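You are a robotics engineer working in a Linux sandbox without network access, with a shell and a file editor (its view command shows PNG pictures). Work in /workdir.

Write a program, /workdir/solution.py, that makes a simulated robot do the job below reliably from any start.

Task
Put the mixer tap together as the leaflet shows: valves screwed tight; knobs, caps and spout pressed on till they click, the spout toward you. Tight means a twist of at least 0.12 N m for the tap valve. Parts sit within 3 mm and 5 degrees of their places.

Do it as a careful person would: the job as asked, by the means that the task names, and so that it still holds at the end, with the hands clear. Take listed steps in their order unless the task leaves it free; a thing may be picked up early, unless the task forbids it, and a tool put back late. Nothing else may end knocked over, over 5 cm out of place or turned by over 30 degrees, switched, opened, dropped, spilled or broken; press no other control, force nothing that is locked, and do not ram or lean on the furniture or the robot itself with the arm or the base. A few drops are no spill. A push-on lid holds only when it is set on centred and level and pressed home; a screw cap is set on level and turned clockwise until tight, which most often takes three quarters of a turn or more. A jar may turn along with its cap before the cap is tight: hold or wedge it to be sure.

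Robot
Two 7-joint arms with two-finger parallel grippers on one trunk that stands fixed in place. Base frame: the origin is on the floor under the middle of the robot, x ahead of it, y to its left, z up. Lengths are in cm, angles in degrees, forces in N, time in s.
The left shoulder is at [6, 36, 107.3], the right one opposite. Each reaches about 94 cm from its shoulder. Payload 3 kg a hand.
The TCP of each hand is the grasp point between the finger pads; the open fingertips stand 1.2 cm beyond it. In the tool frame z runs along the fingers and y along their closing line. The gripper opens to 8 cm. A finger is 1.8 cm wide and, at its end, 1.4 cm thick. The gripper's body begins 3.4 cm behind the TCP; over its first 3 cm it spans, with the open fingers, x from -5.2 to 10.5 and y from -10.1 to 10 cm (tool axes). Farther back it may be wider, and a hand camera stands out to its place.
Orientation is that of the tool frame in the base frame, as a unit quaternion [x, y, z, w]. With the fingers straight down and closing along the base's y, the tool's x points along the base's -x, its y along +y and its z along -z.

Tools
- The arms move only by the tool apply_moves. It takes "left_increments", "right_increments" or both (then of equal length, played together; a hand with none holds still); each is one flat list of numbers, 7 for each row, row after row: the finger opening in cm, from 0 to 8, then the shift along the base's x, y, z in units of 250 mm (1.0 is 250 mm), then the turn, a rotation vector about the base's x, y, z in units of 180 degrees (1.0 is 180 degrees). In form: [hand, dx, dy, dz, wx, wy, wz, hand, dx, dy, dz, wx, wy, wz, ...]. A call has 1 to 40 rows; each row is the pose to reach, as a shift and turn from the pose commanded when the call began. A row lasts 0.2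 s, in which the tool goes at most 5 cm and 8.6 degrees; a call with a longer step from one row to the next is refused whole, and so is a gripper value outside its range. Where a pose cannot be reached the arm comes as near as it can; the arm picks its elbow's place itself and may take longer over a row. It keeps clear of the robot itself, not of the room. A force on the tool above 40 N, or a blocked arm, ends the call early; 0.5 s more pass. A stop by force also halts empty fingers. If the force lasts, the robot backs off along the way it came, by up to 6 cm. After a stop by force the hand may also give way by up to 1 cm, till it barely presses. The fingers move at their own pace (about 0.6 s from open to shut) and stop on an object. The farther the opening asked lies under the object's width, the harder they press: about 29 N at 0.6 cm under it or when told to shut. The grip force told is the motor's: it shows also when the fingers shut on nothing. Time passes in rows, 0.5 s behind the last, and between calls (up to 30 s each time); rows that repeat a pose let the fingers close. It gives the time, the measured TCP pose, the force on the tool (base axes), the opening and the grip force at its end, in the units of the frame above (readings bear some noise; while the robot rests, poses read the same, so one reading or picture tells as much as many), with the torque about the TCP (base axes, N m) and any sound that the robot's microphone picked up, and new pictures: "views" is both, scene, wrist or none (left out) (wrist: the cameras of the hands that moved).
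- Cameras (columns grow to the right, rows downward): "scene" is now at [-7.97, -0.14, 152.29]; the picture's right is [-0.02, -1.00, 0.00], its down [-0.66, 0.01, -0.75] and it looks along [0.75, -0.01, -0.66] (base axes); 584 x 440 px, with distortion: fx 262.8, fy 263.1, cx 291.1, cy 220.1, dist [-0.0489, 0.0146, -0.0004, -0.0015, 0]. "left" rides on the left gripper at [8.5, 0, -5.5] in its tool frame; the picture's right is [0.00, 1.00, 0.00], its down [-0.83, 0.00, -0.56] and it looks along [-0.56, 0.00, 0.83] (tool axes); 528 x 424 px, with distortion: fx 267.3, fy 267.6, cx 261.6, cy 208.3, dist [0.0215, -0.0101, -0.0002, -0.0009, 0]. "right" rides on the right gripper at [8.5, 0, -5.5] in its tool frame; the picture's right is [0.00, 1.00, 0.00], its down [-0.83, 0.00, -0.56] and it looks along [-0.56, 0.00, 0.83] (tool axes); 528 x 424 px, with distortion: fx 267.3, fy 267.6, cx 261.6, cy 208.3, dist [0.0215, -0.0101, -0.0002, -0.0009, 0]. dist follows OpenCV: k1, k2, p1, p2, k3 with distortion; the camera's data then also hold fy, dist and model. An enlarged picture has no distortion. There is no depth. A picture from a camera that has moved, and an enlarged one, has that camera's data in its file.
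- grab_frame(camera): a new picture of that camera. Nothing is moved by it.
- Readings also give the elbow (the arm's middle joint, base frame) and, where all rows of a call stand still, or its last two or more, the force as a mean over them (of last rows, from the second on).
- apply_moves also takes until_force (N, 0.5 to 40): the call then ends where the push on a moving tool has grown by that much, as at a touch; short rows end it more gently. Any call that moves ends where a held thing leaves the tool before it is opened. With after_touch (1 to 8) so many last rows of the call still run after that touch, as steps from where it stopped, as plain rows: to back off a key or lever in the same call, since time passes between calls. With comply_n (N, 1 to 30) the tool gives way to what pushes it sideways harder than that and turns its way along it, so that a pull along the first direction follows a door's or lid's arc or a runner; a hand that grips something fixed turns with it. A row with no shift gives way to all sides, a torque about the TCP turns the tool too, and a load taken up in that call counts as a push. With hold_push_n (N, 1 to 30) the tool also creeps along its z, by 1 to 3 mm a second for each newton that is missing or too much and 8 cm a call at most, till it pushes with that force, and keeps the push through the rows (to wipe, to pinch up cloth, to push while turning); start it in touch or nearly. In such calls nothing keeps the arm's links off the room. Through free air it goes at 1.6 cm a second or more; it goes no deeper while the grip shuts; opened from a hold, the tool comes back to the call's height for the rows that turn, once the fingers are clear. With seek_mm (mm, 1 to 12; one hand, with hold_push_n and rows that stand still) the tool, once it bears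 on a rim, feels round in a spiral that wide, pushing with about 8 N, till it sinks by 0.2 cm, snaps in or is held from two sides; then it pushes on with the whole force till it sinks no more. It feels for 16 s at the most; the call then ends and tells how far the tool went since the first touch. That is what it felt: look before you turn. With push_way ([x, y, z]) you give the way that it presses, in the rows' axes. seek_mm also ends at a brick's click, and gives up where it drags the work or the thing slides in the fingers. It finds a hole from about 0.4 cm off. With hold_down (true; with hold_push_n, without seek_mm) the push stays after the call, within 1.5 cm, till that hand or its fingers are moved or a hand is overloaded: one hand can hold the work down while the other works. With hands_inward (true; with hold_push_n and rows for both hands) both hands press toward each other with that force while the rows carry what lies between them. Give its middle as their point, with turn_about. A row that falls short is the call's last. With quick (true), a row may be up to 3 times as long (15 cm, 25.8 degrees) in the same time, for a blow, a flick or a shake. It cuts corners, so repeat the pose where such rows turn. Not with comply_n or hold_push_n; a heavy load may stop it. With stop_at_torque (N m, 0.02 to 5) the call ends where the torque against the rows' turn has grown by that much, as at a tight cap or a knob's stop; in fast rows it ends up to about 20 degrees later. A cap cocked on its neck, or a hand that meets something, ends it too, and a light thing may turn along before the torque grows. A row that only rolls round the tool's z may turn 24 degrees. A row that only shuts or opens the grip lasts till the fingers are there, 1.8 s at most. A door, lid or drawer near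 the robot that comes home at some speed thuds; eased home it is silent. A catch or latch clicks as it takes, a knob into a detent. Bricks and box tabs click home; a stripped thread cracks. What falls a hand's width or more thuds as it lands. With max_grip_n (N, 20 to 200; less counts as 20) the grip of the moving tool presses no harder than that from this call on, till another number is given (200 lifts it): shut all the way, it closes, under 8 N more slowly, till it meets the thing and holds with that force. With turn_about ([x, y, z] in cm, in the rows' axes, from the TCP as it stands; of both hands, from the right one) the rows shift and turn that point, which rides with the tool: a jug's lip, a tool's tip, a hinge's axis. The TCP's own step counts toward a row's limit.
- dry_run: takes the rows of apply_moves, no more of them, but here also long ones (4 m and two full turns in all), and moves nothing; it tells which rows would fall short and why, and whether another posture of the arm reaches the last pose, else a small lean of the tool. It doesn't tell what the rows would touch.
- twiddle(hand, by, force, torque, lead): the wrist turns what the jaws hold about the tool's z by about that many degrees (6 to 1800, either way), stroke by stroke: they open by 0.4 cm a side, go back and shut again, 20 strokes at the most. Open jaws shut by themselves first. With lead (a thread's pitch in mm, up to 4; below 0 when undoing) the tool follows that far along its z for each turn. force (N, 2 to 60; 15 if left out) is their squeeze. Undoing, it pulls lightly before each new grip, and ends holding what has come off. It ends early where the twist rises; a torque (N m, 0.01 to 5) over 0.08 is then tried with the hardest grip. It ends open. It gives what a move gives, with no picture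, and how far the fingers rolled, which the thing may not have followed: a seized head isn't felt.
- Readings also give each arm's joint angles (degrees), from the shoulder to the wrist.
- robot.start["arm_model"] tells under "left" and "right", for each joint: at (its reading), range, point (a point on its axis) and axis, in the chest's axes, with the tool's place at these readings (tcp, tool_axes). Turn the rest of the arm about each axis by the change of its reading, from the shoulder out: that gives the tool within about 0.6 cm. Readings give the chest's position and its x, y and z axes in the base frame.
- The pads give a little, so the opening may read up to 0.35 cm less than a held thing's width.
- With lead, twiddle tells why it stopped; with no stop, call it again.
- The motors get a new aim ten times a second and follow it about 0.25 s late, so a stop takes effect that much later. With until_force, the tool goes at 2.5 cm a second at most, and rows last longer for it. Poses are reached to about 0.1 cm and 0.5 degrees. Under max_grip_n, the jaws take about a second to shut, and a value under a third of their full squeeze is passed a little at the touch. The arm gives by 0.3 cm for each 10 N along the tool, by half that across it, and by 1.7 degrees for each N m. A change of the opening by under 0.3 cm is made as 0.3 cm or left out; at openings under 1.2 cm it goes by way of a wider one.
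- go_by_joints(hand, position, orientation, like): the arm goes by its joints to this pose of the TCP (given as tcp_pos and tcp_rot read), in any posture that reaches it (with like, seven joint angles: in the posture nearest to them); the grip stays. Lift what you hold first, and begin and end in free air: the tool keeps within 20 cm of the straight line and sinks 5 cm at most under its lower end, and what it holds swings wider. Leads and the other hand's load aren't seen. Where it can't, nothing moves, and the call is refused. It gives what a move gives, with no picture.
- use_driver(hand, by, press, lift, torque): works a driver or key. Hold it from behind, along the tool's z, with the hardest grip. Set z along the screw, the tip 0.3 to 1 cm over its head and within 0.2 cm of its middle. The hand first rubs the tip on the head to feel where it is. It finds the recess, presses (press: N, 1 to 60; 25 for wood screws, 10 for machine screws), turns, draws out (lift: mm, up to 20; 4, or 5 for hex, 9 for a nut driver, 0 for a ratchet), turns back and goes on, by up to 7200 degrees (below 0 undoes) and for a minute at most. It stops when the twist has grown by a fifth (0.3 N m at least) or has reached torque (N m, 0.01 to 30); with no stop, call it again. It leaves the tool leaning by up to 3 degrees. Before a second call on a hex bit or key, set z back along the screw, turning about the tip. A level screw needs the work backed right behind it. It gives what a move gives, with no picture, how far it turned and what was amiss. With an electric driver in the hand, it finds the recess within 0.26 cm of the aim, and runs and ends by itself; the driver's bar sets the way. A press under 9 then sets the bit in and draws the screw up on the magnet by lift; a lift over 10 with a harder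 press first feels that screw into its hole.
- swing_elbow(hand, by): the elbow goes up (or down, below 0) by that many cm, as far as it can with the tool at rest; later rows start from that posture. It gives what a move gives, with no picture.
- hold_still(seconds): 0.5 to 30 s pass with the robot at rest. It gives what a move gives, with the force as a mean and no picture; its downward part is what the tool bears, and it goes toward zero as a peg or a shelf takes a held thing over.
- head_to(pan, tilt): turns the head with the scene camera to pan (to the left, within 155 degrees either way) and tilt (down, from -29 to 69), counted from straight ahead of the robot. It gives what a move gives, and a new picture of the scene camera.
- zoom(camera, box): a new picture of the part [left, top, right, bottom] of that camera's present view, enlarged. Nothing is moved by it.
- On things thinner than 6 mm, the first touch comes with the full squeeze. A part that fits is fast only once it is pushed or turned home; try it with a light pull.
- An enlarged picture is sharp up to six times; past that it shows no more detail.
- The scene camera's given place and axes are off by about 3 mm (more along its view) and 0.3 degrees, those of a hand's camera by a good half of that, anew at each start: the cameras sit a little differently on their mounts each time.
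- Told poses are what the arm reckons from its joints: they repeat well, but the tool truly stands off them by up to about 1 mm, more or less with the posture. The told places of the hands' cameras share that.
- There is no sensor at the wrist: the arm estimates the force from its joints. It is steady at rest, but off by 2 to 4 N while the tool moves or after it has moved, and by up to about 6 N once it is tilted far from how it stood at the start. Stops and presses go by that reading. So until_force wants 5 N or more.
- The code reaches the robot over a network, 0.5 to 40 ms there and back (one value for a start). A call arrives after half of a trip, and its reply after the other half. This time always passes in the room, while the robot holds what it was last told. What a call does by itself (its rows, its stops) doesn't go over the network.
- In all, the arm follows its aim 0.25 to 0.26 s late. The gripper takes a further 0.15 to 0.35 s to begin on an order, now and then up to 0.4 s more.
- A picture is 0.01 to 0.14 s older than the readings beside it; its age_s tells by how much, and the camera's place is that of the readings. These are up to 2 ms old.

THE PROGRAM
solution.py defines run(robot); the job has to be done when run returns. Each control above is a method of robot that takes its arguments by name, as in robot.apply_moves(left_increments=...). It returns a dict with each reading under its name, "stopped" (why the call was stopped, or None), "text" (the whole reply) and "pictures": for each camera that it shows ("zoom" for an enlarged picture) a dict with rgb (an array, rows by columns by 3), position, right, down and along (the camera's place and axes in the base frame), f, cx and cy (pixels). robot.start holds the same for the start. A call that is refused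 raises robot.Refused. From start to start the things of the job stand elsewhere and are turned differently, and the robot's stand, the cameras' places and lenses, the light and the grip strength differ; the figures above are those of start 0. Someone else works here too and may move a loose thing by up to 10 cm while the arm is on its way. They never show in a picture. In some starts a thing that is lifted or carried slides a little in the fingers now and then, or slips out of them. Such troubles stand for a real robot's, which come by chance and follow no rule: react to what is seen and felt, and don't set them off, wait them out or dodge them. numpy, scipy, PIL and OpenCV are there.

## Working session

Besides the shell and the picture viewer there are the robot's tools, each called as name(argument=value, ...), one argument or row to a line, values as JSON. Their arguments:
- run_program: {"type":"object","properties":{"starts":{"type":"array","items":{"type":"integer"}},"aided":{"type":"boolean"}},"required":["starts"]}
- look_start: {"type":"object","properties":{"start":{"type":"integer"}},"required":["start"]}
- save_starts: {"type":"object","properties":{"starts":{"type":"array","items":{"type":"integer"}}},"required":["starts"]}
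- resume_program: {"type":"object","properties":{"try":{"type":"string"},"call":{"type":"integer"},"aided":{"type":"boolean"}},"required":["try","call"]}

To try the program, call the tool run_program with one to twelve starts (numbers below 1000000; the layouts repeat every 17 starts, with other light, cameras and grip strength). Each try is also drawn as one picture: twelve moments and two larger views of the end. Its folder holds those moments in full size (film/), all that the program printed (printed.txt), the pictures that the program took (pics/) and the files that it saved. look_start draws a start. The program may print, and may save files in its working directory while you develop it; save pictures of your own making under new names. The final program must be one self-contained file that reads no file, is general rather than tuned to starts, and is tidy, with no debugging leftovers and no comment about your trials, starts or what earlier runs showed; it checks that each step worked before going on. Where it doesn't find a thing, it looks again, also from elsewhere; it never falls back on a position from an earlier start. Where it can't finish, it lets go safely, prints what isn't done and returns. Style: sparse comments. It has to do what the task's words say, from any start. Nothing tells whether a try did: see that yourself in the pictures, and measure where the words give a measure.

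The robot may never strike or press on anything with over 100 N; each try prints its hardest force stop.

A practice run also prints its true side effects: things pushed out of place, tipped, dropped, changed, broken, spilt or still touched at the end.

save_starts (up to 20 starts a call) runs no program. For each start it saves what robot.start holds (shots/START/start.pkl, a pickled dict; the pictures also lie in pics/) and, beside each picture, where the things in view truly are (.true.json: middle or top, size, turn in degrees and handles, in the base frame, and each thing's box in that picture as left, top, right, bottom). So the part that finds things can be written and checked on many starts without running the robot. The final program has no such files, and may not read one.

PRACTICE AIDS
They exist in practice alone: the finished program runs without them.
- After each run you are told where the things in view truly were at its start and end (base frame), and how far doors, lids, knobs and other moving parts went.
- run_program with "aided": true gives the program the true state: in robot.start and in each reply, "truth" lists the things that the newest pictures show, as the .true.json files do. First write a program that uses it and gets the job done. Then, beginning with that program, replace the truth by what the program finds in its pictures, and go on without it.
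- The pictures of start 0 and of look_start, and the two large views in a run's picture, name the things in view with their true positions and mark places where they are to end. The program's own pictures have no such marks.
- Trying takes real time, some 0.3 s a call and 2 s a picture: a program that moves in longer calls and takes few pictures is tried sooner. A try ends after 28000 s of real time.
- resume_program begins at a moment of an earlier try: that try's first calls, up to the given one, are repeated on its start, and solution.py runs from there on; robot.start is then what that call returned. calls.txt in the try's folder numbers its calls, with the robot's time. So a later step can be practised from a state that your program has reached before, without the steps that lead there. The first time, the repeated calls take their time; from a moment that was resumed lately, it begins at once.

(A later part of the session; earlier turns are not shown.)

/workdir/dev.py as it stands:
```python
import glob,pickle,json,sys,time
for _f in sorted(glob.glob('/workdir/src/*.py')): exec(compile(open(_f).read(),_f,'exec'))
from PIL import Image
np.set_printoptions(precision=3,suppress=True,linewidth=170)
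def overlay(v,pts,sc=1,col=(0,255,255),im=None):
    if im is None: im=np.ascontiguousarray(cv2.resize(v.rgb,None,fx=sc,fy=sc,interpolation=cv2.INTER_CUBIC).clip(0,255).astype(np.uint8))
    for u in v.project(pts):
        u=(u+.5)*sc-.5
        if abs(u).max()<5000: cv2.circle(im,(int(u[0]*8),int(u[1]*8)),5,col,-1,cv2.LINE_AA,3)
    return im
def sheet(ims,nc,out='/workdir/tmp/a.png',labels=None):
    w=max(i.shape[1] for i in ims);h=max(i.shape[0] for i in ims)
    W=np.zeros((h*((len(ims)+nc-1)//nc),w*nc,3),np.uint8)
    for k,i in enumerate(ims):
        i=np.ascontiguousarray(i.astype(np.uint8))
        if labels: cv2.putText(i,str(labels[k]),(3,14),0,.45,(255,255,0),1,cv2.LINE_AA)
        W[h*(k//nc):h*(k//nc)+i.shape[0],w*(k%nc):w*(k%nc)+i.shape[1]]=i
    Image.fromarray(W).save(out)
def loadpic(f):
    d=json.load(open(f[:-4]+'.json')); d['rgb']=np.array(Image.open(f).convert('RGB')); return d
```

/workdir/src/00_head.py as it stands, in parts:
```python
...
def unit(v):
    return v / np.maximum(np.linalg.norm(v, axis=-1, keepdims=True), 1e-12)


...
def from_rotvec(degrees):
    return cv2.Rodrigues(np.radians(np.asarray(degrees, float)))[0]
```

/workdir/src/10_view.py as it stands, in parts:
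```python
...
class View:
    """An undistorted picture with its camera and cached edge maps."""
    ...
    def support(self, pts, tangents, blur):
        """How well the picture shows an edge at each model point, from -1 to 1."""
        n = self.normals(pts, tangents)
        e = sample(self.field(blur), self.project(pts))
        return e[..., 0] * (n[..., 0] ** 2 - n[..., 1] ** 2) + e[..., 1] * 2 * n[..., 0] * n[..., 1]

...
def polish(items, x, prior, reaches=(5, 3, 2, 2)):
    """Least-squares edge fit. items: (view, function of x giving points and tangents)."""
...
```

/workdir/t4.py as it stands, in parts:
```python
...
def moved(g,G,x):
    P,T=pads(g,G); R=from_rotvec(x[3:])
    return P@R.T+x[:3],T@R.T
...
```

View /workdir/tmp/a.png

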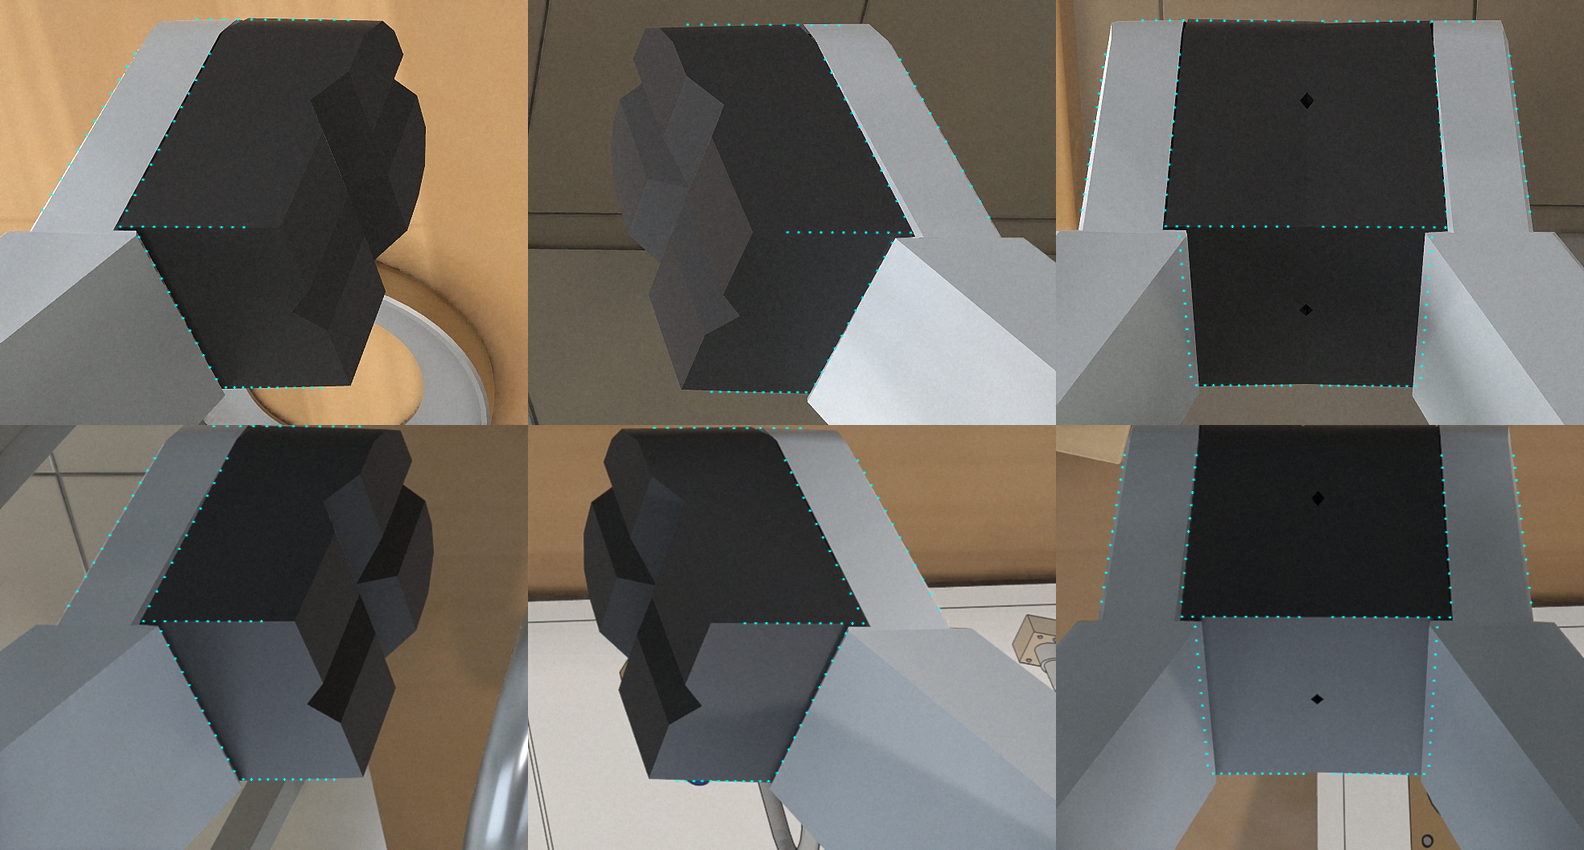

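```bash
cd /workdir; sed -i 's/from_rotvec(x\[3:\])/from_rotvec(x[3:6])/' t4.py; python3 t4.py
```

```text
7.99
7.99
5.0
5.0
2.01
2.01
[ 0.091 -0.017  0.011 -0.114 -0.     0.132  0.87  -0.592  0.93   1.021  1.405 -0.583]
```

View /workdir/tmp/a.png

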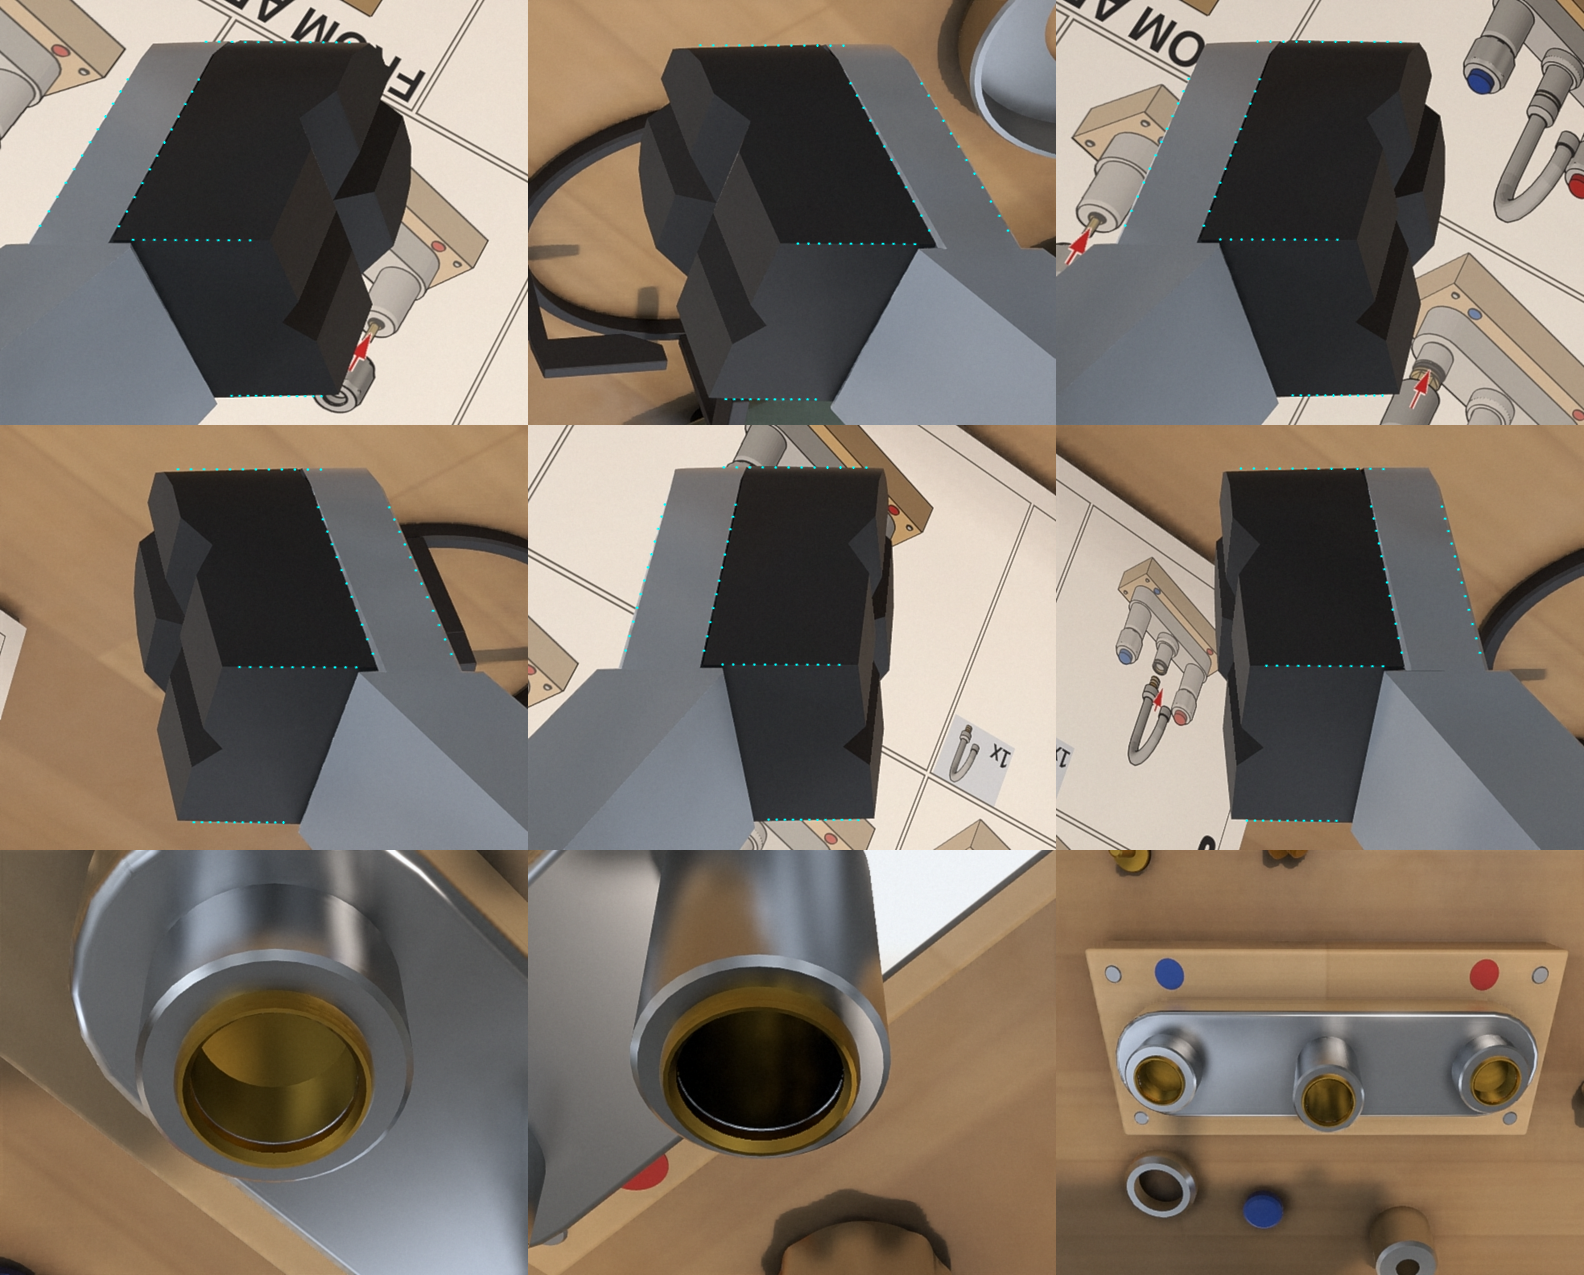

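```bash
cd /workdir; cat > src/20_solid.py <<'E'
# ---------------------------------------------------------------- shapes

def frame(axis):
    """A rotation whose third column is the given axis."""
    z = unit(np.asarray(axis, float))
    x = unit(np.cross(Y if abs(z[1]) < 0.9 else X, z))
    return np.column_stack([x, np.cross(z, x), z])


class Solid:
    """A turned shape from its closed (radius, height) profile; a third entry marks a soft corner."""
    CELL = 0.01

    def __init__(self, *profile):
        self.profile = np.array([p[:2] for p in profile], float)
        self.sharp = np.array([len(p) == 2 and p[0] > 0 for p in profile])
        self.radius, self.top = self.profile.max(0)
        self.foot = self.profile[:, 1].min()
        cells = np.round((self.profile - [0, self.foot]) / self.CELL).astype(np.int32) + [0, 4]
        mask = np.zeros(cells.max(0)[::-1] + 5, np.uint8)
        cv2.fillPoly(mask, [cells], 1)
        self.mask = cv2.erode(mask, np.ones((3, 3), np.uint8)).astype(bool)

    def contains(self, pts):
        r = np.hypot(pts[..., 0], pts[..., 1]) / self.CELL + 0.5
        h = (pts[..., 2] - self.foot) / self.CELL + 4.5
        rows, cols = self.mask.shape
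        return self.mask[np.clip(h, 0, rows - 1).astype(int), np.clip(r, 0, cols - 1).astype(int)]

    def hides(self, pts, eye):
        steps = np.concatenate([np.arange(0.03, 0.5, 0.03), np.arange(0.5, 6, 0.08)])
        return self.contains(pts[:, None] + steps[:, None] * unit(eye - pts)[:, None]).any(1)

    def marks(self, eye, spacing):
        """Visible creases and silhouettes as (segment, share along it, azimuth, is a crease)."""
        out = []
        for i, (r, h) in enumerate(self.profile):
            if self.sharp[i]:
                for a in np.linspace(0, 2 * np.pi, max(10, int(2 * np.pi * r / spacing)), endpoint=False):
                    out.append((i, 0, a, 1))
            j = (i + 1) % len(self.profile)
            dr, dh = self.profile[j] - (r, h)
            if dh > 0.25 and r > 0 and (self.sharp[i] or self.sharp[j]):
                cos = (r + dr / dh * (eye[2] - h)) / max(np.hypot(*eye[:2]), 1e-6)
                if abs(cos) < 0.97:
                    count = max(2, int(dh / spacing))
                    for side in (-1, 1):
                        a = np.arctan2(eye[1], eye[0]) + side * np.arccos(cos)
                        out += [(i, (k + 0.5) / count, a, 0) for k in range(count)]
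        out = np.array(out)
        return out[~self.hides(self.points(out)[0], eye)]

    def points(self, marks, profile=None):
        profile = self.profile if profile is None else profile
        i = marks[:, 0].astype(int)
        step = profile[(i + 1) % len(profile)] - profile[i]
        r, h = (profile[i] + marks[:, 1:2] * step).T
        c, s = np.cos(marks[:, 2]), np.sin(marks[:, 2])
        tangents = np.where(marks[:, 3:] > 0, np.stack([-s, c, 0 * c], 1),
                            unit(np.stack([step[:, 0] * c, step[:, 0] * s, step[:, 1]], 1)))
        return np.stack([r * c, r * s, h], 1), tangents

    def outline(self, base, axis, eye, spacing=0.15):
        """Visible edge points and their tangents for the shape standing at base along axis."""
        rot = frame(axis)
        pts, tangents = self.points(self.marks((eye - base) @ rot, spacing))
        return base + pts @ rot.T, tangents @ rot.T
E
cat > t5.py <<'E'
from dev import *
CA=unit(np.array([[0,1,0],[-.827,0,-.562],[-.562,0,.827]])); C0=np.array([8.5,0,-5.5])
d=pickle.load(open('runs/010_start14/cal.pkl','rb'))
xm=np.array([ 0.091,-0.017,0.011,-0.114,0,0.132])
Rm=from_rotvec(xm[3:]); CP=Rm.T@(C0-xm[:3]); CAx=CA@Rm
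def mk(pose,pic):
    v=View(pic); p,R=pose; v.pos=p+R@CP; v.axes=CAx@R.T; v.tool=pose; return v
def coarse(v,S,base,axis,rng=.8,step=.04,blur=3,zr=0):
    P,T=S.outline(base,axis,v.pos,.25)
    D=np.array(list(itertools.product(np.arange(-rng,rng+.01,step),np.arange(-rng,rng+.01,step),np.arange(-zr,zr+.01,step*2))))
    sc=v.support(P+D[:,None],T,blur).mean(1); k=np.argmax(sc); return base+D[k],sc[k]
def geofit(S,obs,ties,reaches=(8,6,4,3,3,2),free_z=True,axis=Z,pp=.05):
    # obs: list of (view, base); ties: profile builder from params
    f,g0=ties; g=np.array(g0,float); bases=[b.copy() for v,b in obs]
    for reach in reaches:
        S=Solid(*f(g)); M=[S.marks((v.pos-b)@frame(axis),.08) for (v,_),b in zip(obs,bases)]
        n=len(g); Rr=frame(axis)
        def model(y,k):
            P,T=S.points(M[k],np.array([p[:2] for p in f(y[:n])],float)); return P@Rr.T+np.r_[y[n+1+2*k:n+3+2*k],y[n]],T@Rr.T
        x=np.r_[g,bases[0][2],np.concatenate([b[:2] for b in bases])]
        x=polish([(v,lambda y,k=k:model(y,k)) for k,(v,_) in enumerate(obs)],x,[pp]*n+[.2 if free_z else 1e-4]+[1]*(2*len(obs)),(reach,))
        g=x[:n]; bases=[np.r_[x[n+1+2*k:n+3+2*k],x[n]] for k in range(len(obs))]
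    return g,bases,Solid(*f(g))
if __name__=='__main__':
    def seat(g):
        rp,c,ro,hl,rt,ri,ci,dep,hb=g
        return [(0,-hb),(rp,-hb),(rp,-c),(rp-c,0),(ro,0),(ro,hl),(rt,hl),(ri,hl-ci),(ri,-dep),(0,-dep)]
    ims=[]
    for k,g0,z in ((0,(1.6,.08,1.12,.3,1.05,.95,.1,1.3,1.6),81.1),(2,(1.6,.08,1.12,.3,1.05,.95,.1,1.3,1.6),81.1),(1,(1.5,.08,1.12,.3,1.05,.97,.1,3,4),83.6)):
        S=Solid(*seat(g0)); obs=[]
        for P,pose,pic in d['tap'][6*k:6*k+6]:
            v=mk(pose,pic); b,sc=coarse(v,S,np.r_[P[:2],z],Z); obs.append((v,b)); print(b,sc,pose[0])
        g,B,S=geofit(S,obs,(seat,g0)); print(g); print(np.array(B))
        ims+=[overlay(v,S.outline(b,Z,v.pos,.1)[0]) for (v,_),b in list(zip(obs,B))[:2]]
    sheet(ims,3)
E
time python3 t5.py
```

```text
[59.137 15.117 81.1  ] 0.4115733222827846 [58.64 14.98 89.01]
[58.897 15.317 81.1  ] 0.4869664148434276 [58.75 15.06 89.  ]
[58.737 15.237 81.1  ] 0.4196031419298127 [58.64 15.14 89.04]
[58.937 15.357 81.1  ] 0.4390185798240205 [58.72 15.09 89.01]
[59.177 15.117 81.1  ] 0.3841382239502235 [58.71 14.94 89.01]
[58.937 14.837 81.1  ] 0.3706049325944121 [58.71 14.99 88.94]
[1.622 0.093 1.105 0.304 1.048 0.972 0.289 1.22  1.738]
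[[59.056 15.121 81.236]
 [58.904 15.265 81.236]
 [58.797 15.185 81.236]
 [58.946 15.285 81.236]
 [59.129 15.123 81.236]
 [58.965 14.937 81.236]]
[69.863 25.843 81.1  ] 0.4376881392554992 [69.28 25.59 94.95]
[69.743 26.003 81.1  ] 0.4856561134281098 [69.26 25.51 95.04]
[69.623 25.883 81.1  ] 0.52595619778695 [69.35 25.63 95.04]
[69.743 26.003 81.1  ] 0.48982895408595756 [69.3  25.54 94.96]
[69.863 25.843 81.1  ] 0.4327271548556607 [69.26 25.66 95.03]
[69.663 25.723 81.1  ] 0.42910049971299197 [69.27 25.61 94.98]
[1.615 0.09  1.102 0.304 1.042 0.969 0.282 1.214 1.724]
[[69.807 25.829 81.233]
 [69.736 25.949 81.233]
 [69.642 25.859 81.233]
 [69.739 25.97  81.233]
 [69.835 25.841 81.233]
 [69.681 25.742 81.233]]
[64.56 20.5  83.6 ] 0.45517506610740727 [63.97 20.31 89.07]
[64.36 20.66 83.6 ] 0.5271994476673029 [64.04 20.3  88.94]
[64.2  20.58 83.6 ] 0.5179379527921333 [64.01 20.32 88.94]
[64.32 20.66 83.6 ] 0.5133143388417629 [64.01 20.24 89.08]
[64.52 20.46 83.6 ] 0.45997628034691584 [63.95 20.33 89.01]
[64.36 20.3  83.6 ] 0.45402044944220815 [64.05 20.36 88.99]
[1.471 0.091 1.068 0.295 1.013 0.933 0.124 3.    3.997]
[[64.214 20.479 84.035]
 [64.345 20.329 84.035]
 [64.451 20.378 84.035]
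 [64.323 20.346 84.035]
 [64.2   20.476 84.035]
 [64.343 20.603 84.035]]
real	0m4.374s
user	0m5.682s
sys	0m0.200s
```

View /workdir/tmp/a.png

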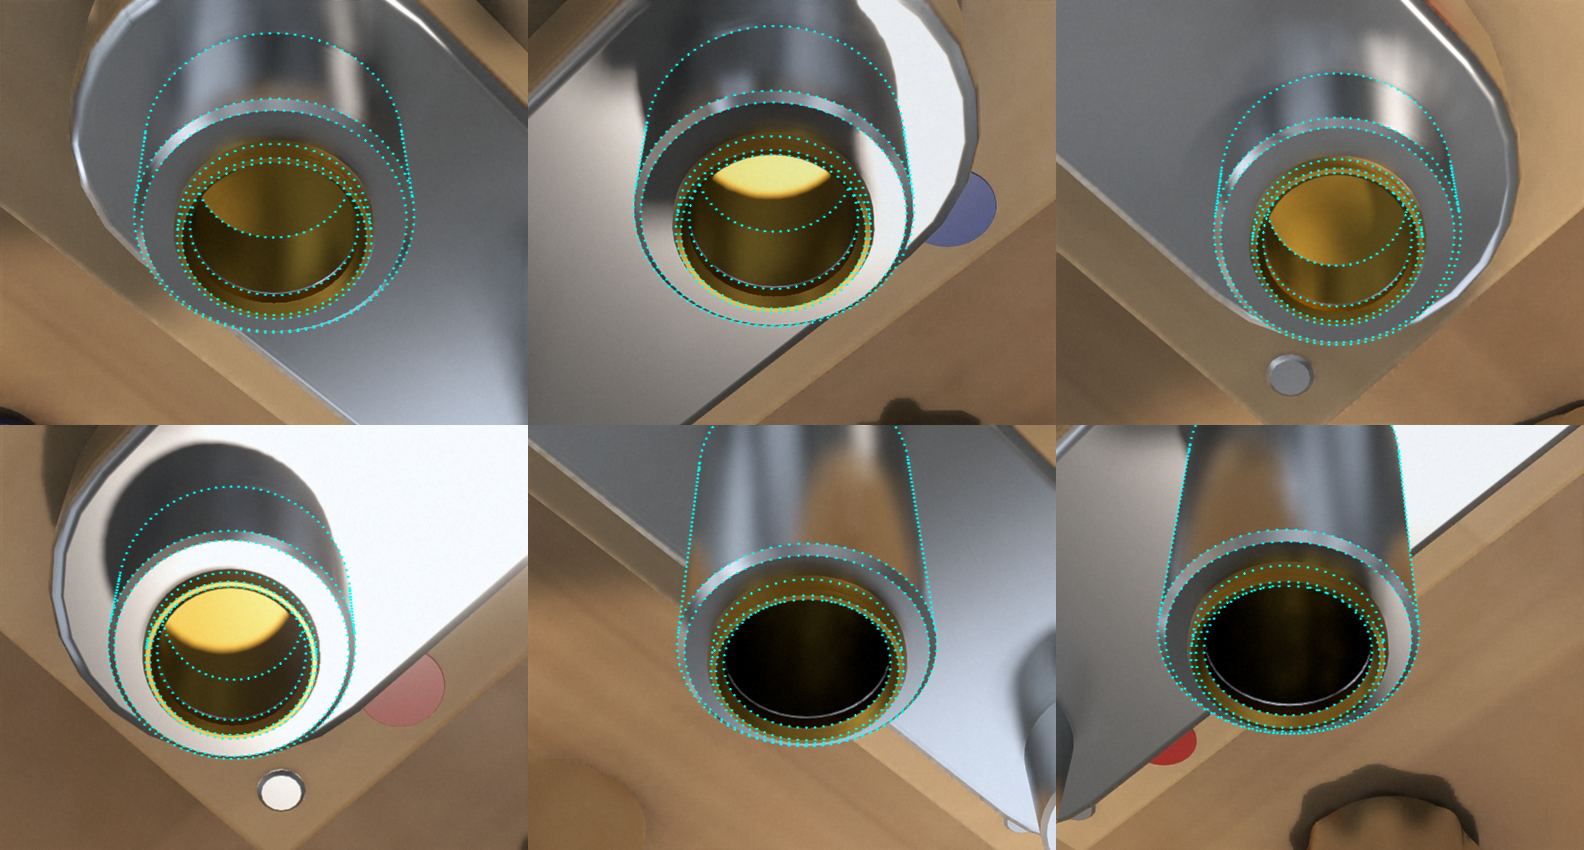

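```bash
cd /workdir && ls && cat lib0.py && cat src/*.py
```

```text
__pycache__
dev.py
geo.py
lib0.py
mont.py
ov.py
ov.txt
pics
runs
shots
solution.py
src
start0
sv
t1.py
t2.py
t3.py
t4.py
t5.py
tmp
import numpy as np, pickle
from scipy.spatial.transform import Rotation as Rot
def rz(a): return Rot.from_euler('z',a,degrees=True).as_matrix()
def ry(a): return Rot.from_euler('y',a,degrees=True).as_matrix()
def rx(a): return Rot.from_euler('x',a,degrees=True).as_matrix()
DOWN=np.diag([-1.,1,-1])
class Bot:
    def __init__(s,robot):
        s.r=robot; s.last=dict(robot.start); s.grip={'left':s.last['left_opening'],'right':s.last['right_opening']}
        s.grip={k:min(8,v) for k,v in s.grip.items()}
    def pose(s,h):
        return np.array(s.last[h+'_tcp_pos'],float), Rot.from_quat(s.last[h+'_tcp_rot']).as_matrix()
    def upd(s,r,show=False):
        s.last.update(r)
        if show or r['stopped']: print(r['text'])
        return r
    def move(s,h,p=None,R=None,g=None,step=4.5,astep=8,hold=0,show=False,**kw):
        p0,R0=s.pose(h)
        p=p0 if p is None else np.array(p,float); R=R0 if R is None else R
        if g is not None: s.grip[h]=g
        w=Rot.from_matrix(R@R0.T).as_rotvec(degrees=True); d=p-p0
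        n=int(max(1,np.ceil(np.linalg.norm(d)/step),np.ceil(np.linalg.norm(w)/astep)))
        rows=[]
        for i in list(range(1,n+1))+[n]*hold: rows+=[s.grip[h],*(d*i/n/25),*(w*i/n/180)]
        return s.upd(s.r.apply_moves(**{h+'_increments':[float(x) for x in rows]},**kw),show)
    def rel(s,h,d=(0,0,0),w=(0,0,0),g=None,n=1,hold=0,show=False,**kw):
        if g is not None: s.grip[h]=g
        d=np.array(d,float);w=np.array(w,float);rows=[]
        for i in list(range(1,n+1))+[n]*hold: rows+=[s.grip[h],*(d*i/n/25),*(w*i/n/180)]
        return s.upd(s.r.apply_moves(**{h+'_increments':[float(x) for x in rows]},**kw),show)
    def cam(s,h):
        p,R=s.pose(h)
        C=np.array([[0,1,0],[-.8258,0,-.564],[-.564,0,.8258]])@R.T
        return p+R@[8.5,0,-5.5],C
    def zoom_at(s,h,P,half):
        c,C=s.cam(h); v=C@(np.array(P)-c); u=267.3*v[:2]/v[2]+[261.6,208.3]; w=max(44,267.3*half/v[2]); hh=w*424/528
        u=np.clip(u,[w,hh],[528-w,424-hh])
        return s.r.zoom(camera=h,box=[float(u[0]-w),float(u[1]-hh),float(u[0]+w),float(u[1]+hh)])
    def aim(s,h,P,R,dist,off=(0,0)):
        C=np.array([[0,1,0],[-.8258,0,-.564],[-.564,0,.8258]])@R.T
        d=np.array([off[0],off[1],1.]);d/=np.linalg.norm(d)
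        c=np.array(P)-C.T@d*dist
        return s.move(h,c-R@[8.5,0,-5.5],R)
"""Assembles the mixer tap as its leaflet shows. Lengths in cm, angles in degrees."""
import itertools

import cv2
import numpy as np
from scipy.spatial.transform import Rotation

X, Y, Z = np.eye(3)
HANDS = ("left", "right")


def unit(v):
    return v / np.maximum(np.linalg.norm(v, axis=-1, keepdims=True), 1e-12)


def norm(v):
    return float(np.linalg.norm(v))


def turn(axis, degrees):
    return cv2.Rodrigues(np.asarray(axis, float) * np.radians(degrees))[0]


def heading(degrees):
    return np.array([np.cos(np.radians(degrees)), np.sin(np.radians(degrees)), 0.0])


def bearing(v):
    return float(np.degrees(np.arctan2(v[1], v[0])))


def wrap(degrees):
    return (degrees + 180) % 360 - 180


def angle(a, b):
    return float(np.degrees(np.arccos(np.clip(unit(a) @ unit(b), -1, 1))))


def rotvec(matrix):
    return Rotation.from_matrix(matrix).as_rotvec(degrees=True)


def from_rotvec(degrees):
    return cv2.Rodrigues(np.radians(np.asarray(degrees, float)))[0]
# ---------------------------------------------------------------- pictures

class View:
    """An undistorted picture with its camera and cached edge maps."""

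    def __init__(self, pic):
        self.rgb = np.asarray(pic["rgb"], np.float32)
        self.pos = np.array(pic["position"], float)
        self.axes = np.array([pic["right"], pic["down"], pic["along"]], float)
        self.f = float(pic["f"])
        self.c = np.array([pic["cx"], pic["cy"]], float) - 0.5
        self.size = np.array(self.rgb.shape[1::-1])
        self.tool = None
        self.opening = 8.0
        self.cache = {}

    def project(self, pts):
        v = (pts - self.pos) @ self.axes.T
        return self.f * v[..., :2] / np.maximum(v[..., 2:], 1e-3) + self.c

    def on_level(self, px, z):
        d = (np.asarray(px, float) - self.c) / self.f @ self.axes[:2] + self.axes[2]
        return self.pos + d * ((z - self.pos[2]) / d[..., 2:])

    def scale(self, point):
        return self.f / max((point - self.pos) @ self.axes[2], 1e-3)

    def inside(self, px, margin=2):
        return np.all((px > margin) & (px < self.size - 1 - margin), axis=-1)

    def log(self, blur):
        key = ("log", blur)
        if key not in self.cache:
            self.cache[key] = np.log(cv2.GaussianBlur(self.rgb, (0, 0), blur) + 14)
        return self.cache[key]

    def field(self, blur):
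        """Edge direction as a doubled angle, with a strength that saturates at one."""
        key = ("field", blur)
        if key not in self.cache:
            img = self.log(blur)
            mean = img.mean(2, keepdims=True)
            img = mean + 2 * (img - mean)
            gx = cv2.Sobel(img, cv2.CV_32F, 1, 0, scale=blur / 8)
            gy = cv2.Sobel(img, cv2.CV_32F, 0, 1, scale=blur / 8)
            xx, yy, xy = (gx * gx).sum(2), (gy * gy).sum(2), (gx * gy).sum(2)
            total = xx + yy + 1e-9
            ridge = np.sqrt(total)
            peak = cv2.dilate(ridge, np.ones((2 * int(round(1.5 * blur)) + 1,) * 2, np.uint8))
            gain = (ridge / peak) ** 2 / (total + 0.04 ** 2)
            self.cache[key] = np.dstack([(xx - yy) * gain, 2 * xy * gain])
        return self.cache[key]

    def colours(self, pts):
        return sample(self.log(1.0), self.project(pts))

    def normals(self, pts, tangents):
        d = self.project(pts + 0.01 * tangents) - self.project(pts)
        return unit(np.stack([-d[..., 1], d[..., 0]], -1))

    def support(self, pts, tangents, blur):
        """How well the picture shows an edge at each model point, from -1 to 1."""
        n = self.normals(pts, tangents)
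        e = sample(self.field(blur), self.project(pts))
        return e[..., 0] * (n[..., 0] ** 2 - n[..., 1] ** 2) + e[..., 1] * 2 * n[..., 0] * n[..., 1]

    def snap(self, pts, tangents, reach):
        """The nearest strong edge across each model point: pixel, normal, weight."""
        px, n = self.project(pts), self.normals(pts, tangents)
        t = np.arange(-reach - 1, reach + 1.01, 0.5)
        along = np.stack([-n[:, 1], n[:, 0]], -1)
        line = px[:, None] + t[:, None] * n[:, None]
        img = self.cache.setdefault("root", np.sqrt(cv2.GaussianBlur(self.rgb, (0, 0), 0.8) + 14))
        prof = sum(sample(img, line + k * along[:, None]) for k in (-1.5, 0, 1.5)) / 3
        g = np.linalg.norm(prof[:, 2:] - prof[:, :-2], axis=2)
        t = t[1:-1]
        peak = (g[:, 1:-1] >= g[:, 2:]) & (g[:, 1:-1] > g[:, :-2])
        k = np.argmax(g[:, 1:-1] * peak * np.exp(-(t[1:-1] / reach) ** 2), axis=1) + 1
        i = np.arange(len(px))
        a, b, c = g[i, k - 1], g[i, k], g[i, k + 1]
        offset = t[k] + 0.25 * np.clip((a - c) / np.minimum(a - 2 * b + c, -1e-9), -1, 1)
        weight = b ** 2 / (b ** 2 + 0.3 ** 2) * peak[i, k - 1] * self.inside(px, reach + 2)
        return px + offset[:, None] * n, n, weight


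def sample(img, px):
    flat = np.asarray(px, np.float32).reshape(-1, 2)
    count = len(flat)
    flat = np.concatenate([flat, np.zeros((-count % 1000, 2), np.float32)]).reshape(-1, 1000, 2)
    if not count:
        return np.zeros(px.shape[:-1] + img.shape[2:], np.float32)
    out = cv2.remap(img, flat, None, cv2.INTER_LINEAR, borderMode=cv2.BORDER_CONSTANT)
    return out.reshape((-1,) + img.shape[2:])[:count].reshape(px.shape[:-1] + img.shape[2:])


def polish(items, x, prior, reaches=(5, 3, 2, 2)):
    """Least-squares edge fit. items: (view, function of x giving points and tangents)."""
    x0 = np.array(x, float)
    x = x0.copy()
    prior = np.asarray(prior, float)
    for reach in reaches:
        found = [view.snap(*model(x), reach) for view, model in items]
        weight = np.concatenate([f[2] for f in found])

        def misses(y):
            return np.concatenate([((view.project(model(y)[0]) - px) * n).sum(1)
                                   for (view, model), (px, n, _) in zip(items, found)])

        r = misses(x)
        jac = np.stack([(misses(x + 1e-3 * e) - r) / 1e-3 for e in np.eye(len(x))], 1)
        step = np.zeros(len(x))
        for _ in range(5):
            w = weight / (1 + ((r + jac @ step) / (0.35 * reach)) ** 2)
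            step = -np.linalg.solve(jac.T @ (jac * w[:, None]) + np.diag(prior ** -2),
                                    jac.T @ (w * r) + (x - x0) / prior ** 2)
        x = x + step
    return x
# ---------------------------------------------------------------- shapes

def frame(axis):
    """A rotation whose third column is the given axis."""
    z = unit(np.asarray(axis, float))
    x = unit(np.cross(Y if abs(z[1]) < 0.9 else X, z))
    return np.column_stack([x, np.cross(z, x), z])


class Solid:
    """A turned shape from its closed (radius, height) profile; a third entry marks a soft corner."""
    CELL = 0.01

    def __init__(self, *profile):
        self.profile = np.array([p[:2] for p in profile], float)
        self.sharp = np.array([len(p) == 2 and p[0] > 0 for p in profile])
        self.radius, self.top = self.profile.max(0)
        self.foot = self.profile[:, 1].min()
        cells = np.round((self.profile - [0, self.foot]) / self.CELL).astype(np.int32) + [0, 4]
        mask = np.zeros(cells.max(0)[::-1] + 5, np.uint8)
        cv2.fillPoly(mask, [cells], 1)
        self.mask = cv2.erode(mask, np.ones((3, 3), np.uint8)).astype(bool)

    def contains(self, pts):
        r = np.hypot(pts[..., 0], pts[..., 1]) / self.CELL + 0.5
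        h = (pts[..., 2] - self.foot) / self.CELL + 4.5
        rows, cols = self.mask.shape
        return self.mask[np.clip(h, 0, rows - 1).astype(int), np.clip(r, 0, cols - 1).astype(int)]

    def hides(self, pts, eye):
        steps = np.concatenate([np.arange(0.03, 0.5, 0.03), np.arange(0.5, 6, 0.08)])
        return self.contains(pts[:, None] + steps[:, None] * unit(eye - pts)[:, None]).any(1)

    def marks(self, eye, spacing):
        """Visible creases and silhouettes as (segment, share along it, azimuth, is a crease)."""
        out = []
        for i, (r, h) in enumerate(self.profile):
            if self.sharp[i]:
                for a in np.linspace(0, 2 * np.pi, max(10, int(2 * np.pi * r / spacing)), endpoint=False):
                    out.append((i, 0, a, 1))
            j = (i + 1) % len(self.profile)
            dr, dh = self.profile[j] - (r, h)
            if dh > 0.25 and r > 0 and (self.sharp[i] or self.sharp[j]):
                cos = (r + dr / dh * (eye[2] - h)) / max(np.hypot(*eye[:2]), 1e-6)
                if abs(cos) < 0.97:
                    count = max(2, int(dh / spacing))
                    for side in (-1, 1):
                        a = np.arctan2(eye[1], eye[0]) + side * np.arccos(cos)
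                        out += [(i, (k + 0.5) / count, a, 0) for k in range(count)]
        out = np.array(out)
        return out[~self.hides(self.points(out)[0], eye)]

    def points(self, marks, profile=None):
        profile = self.profile if profile is None else profile
        i = marks[:, 0].astype(int)
        step = profile[(i + 1) % len(profile)] - profile[i]
        r, h = (profile[i] + marks[:, 1:2] * step).T
        c, s = np.cos(marks[:, 2]), np.sin(marks[:, 2])
        tangents = np.where(marks[:, 3:] > 0, np.stack([-s, c, 0 * c], 1),
                            unit(np.stack([step[:, 0] * c, step[:, 0] * s, step[:, 1]], 1)))
        return np.stack([r * c, r * s, h], 1), tangents

    def outline(self, base, axis, eye, spacing=0.15):
        """Visible edge points and their tangents for the shape standing at base along axis."""
        rot = frame(axis)
        pts, tangents = self.points(self.marks((eye - base) @ rot, spacing))
        return base + pts @ rot.T, tangents @ rot.T
```

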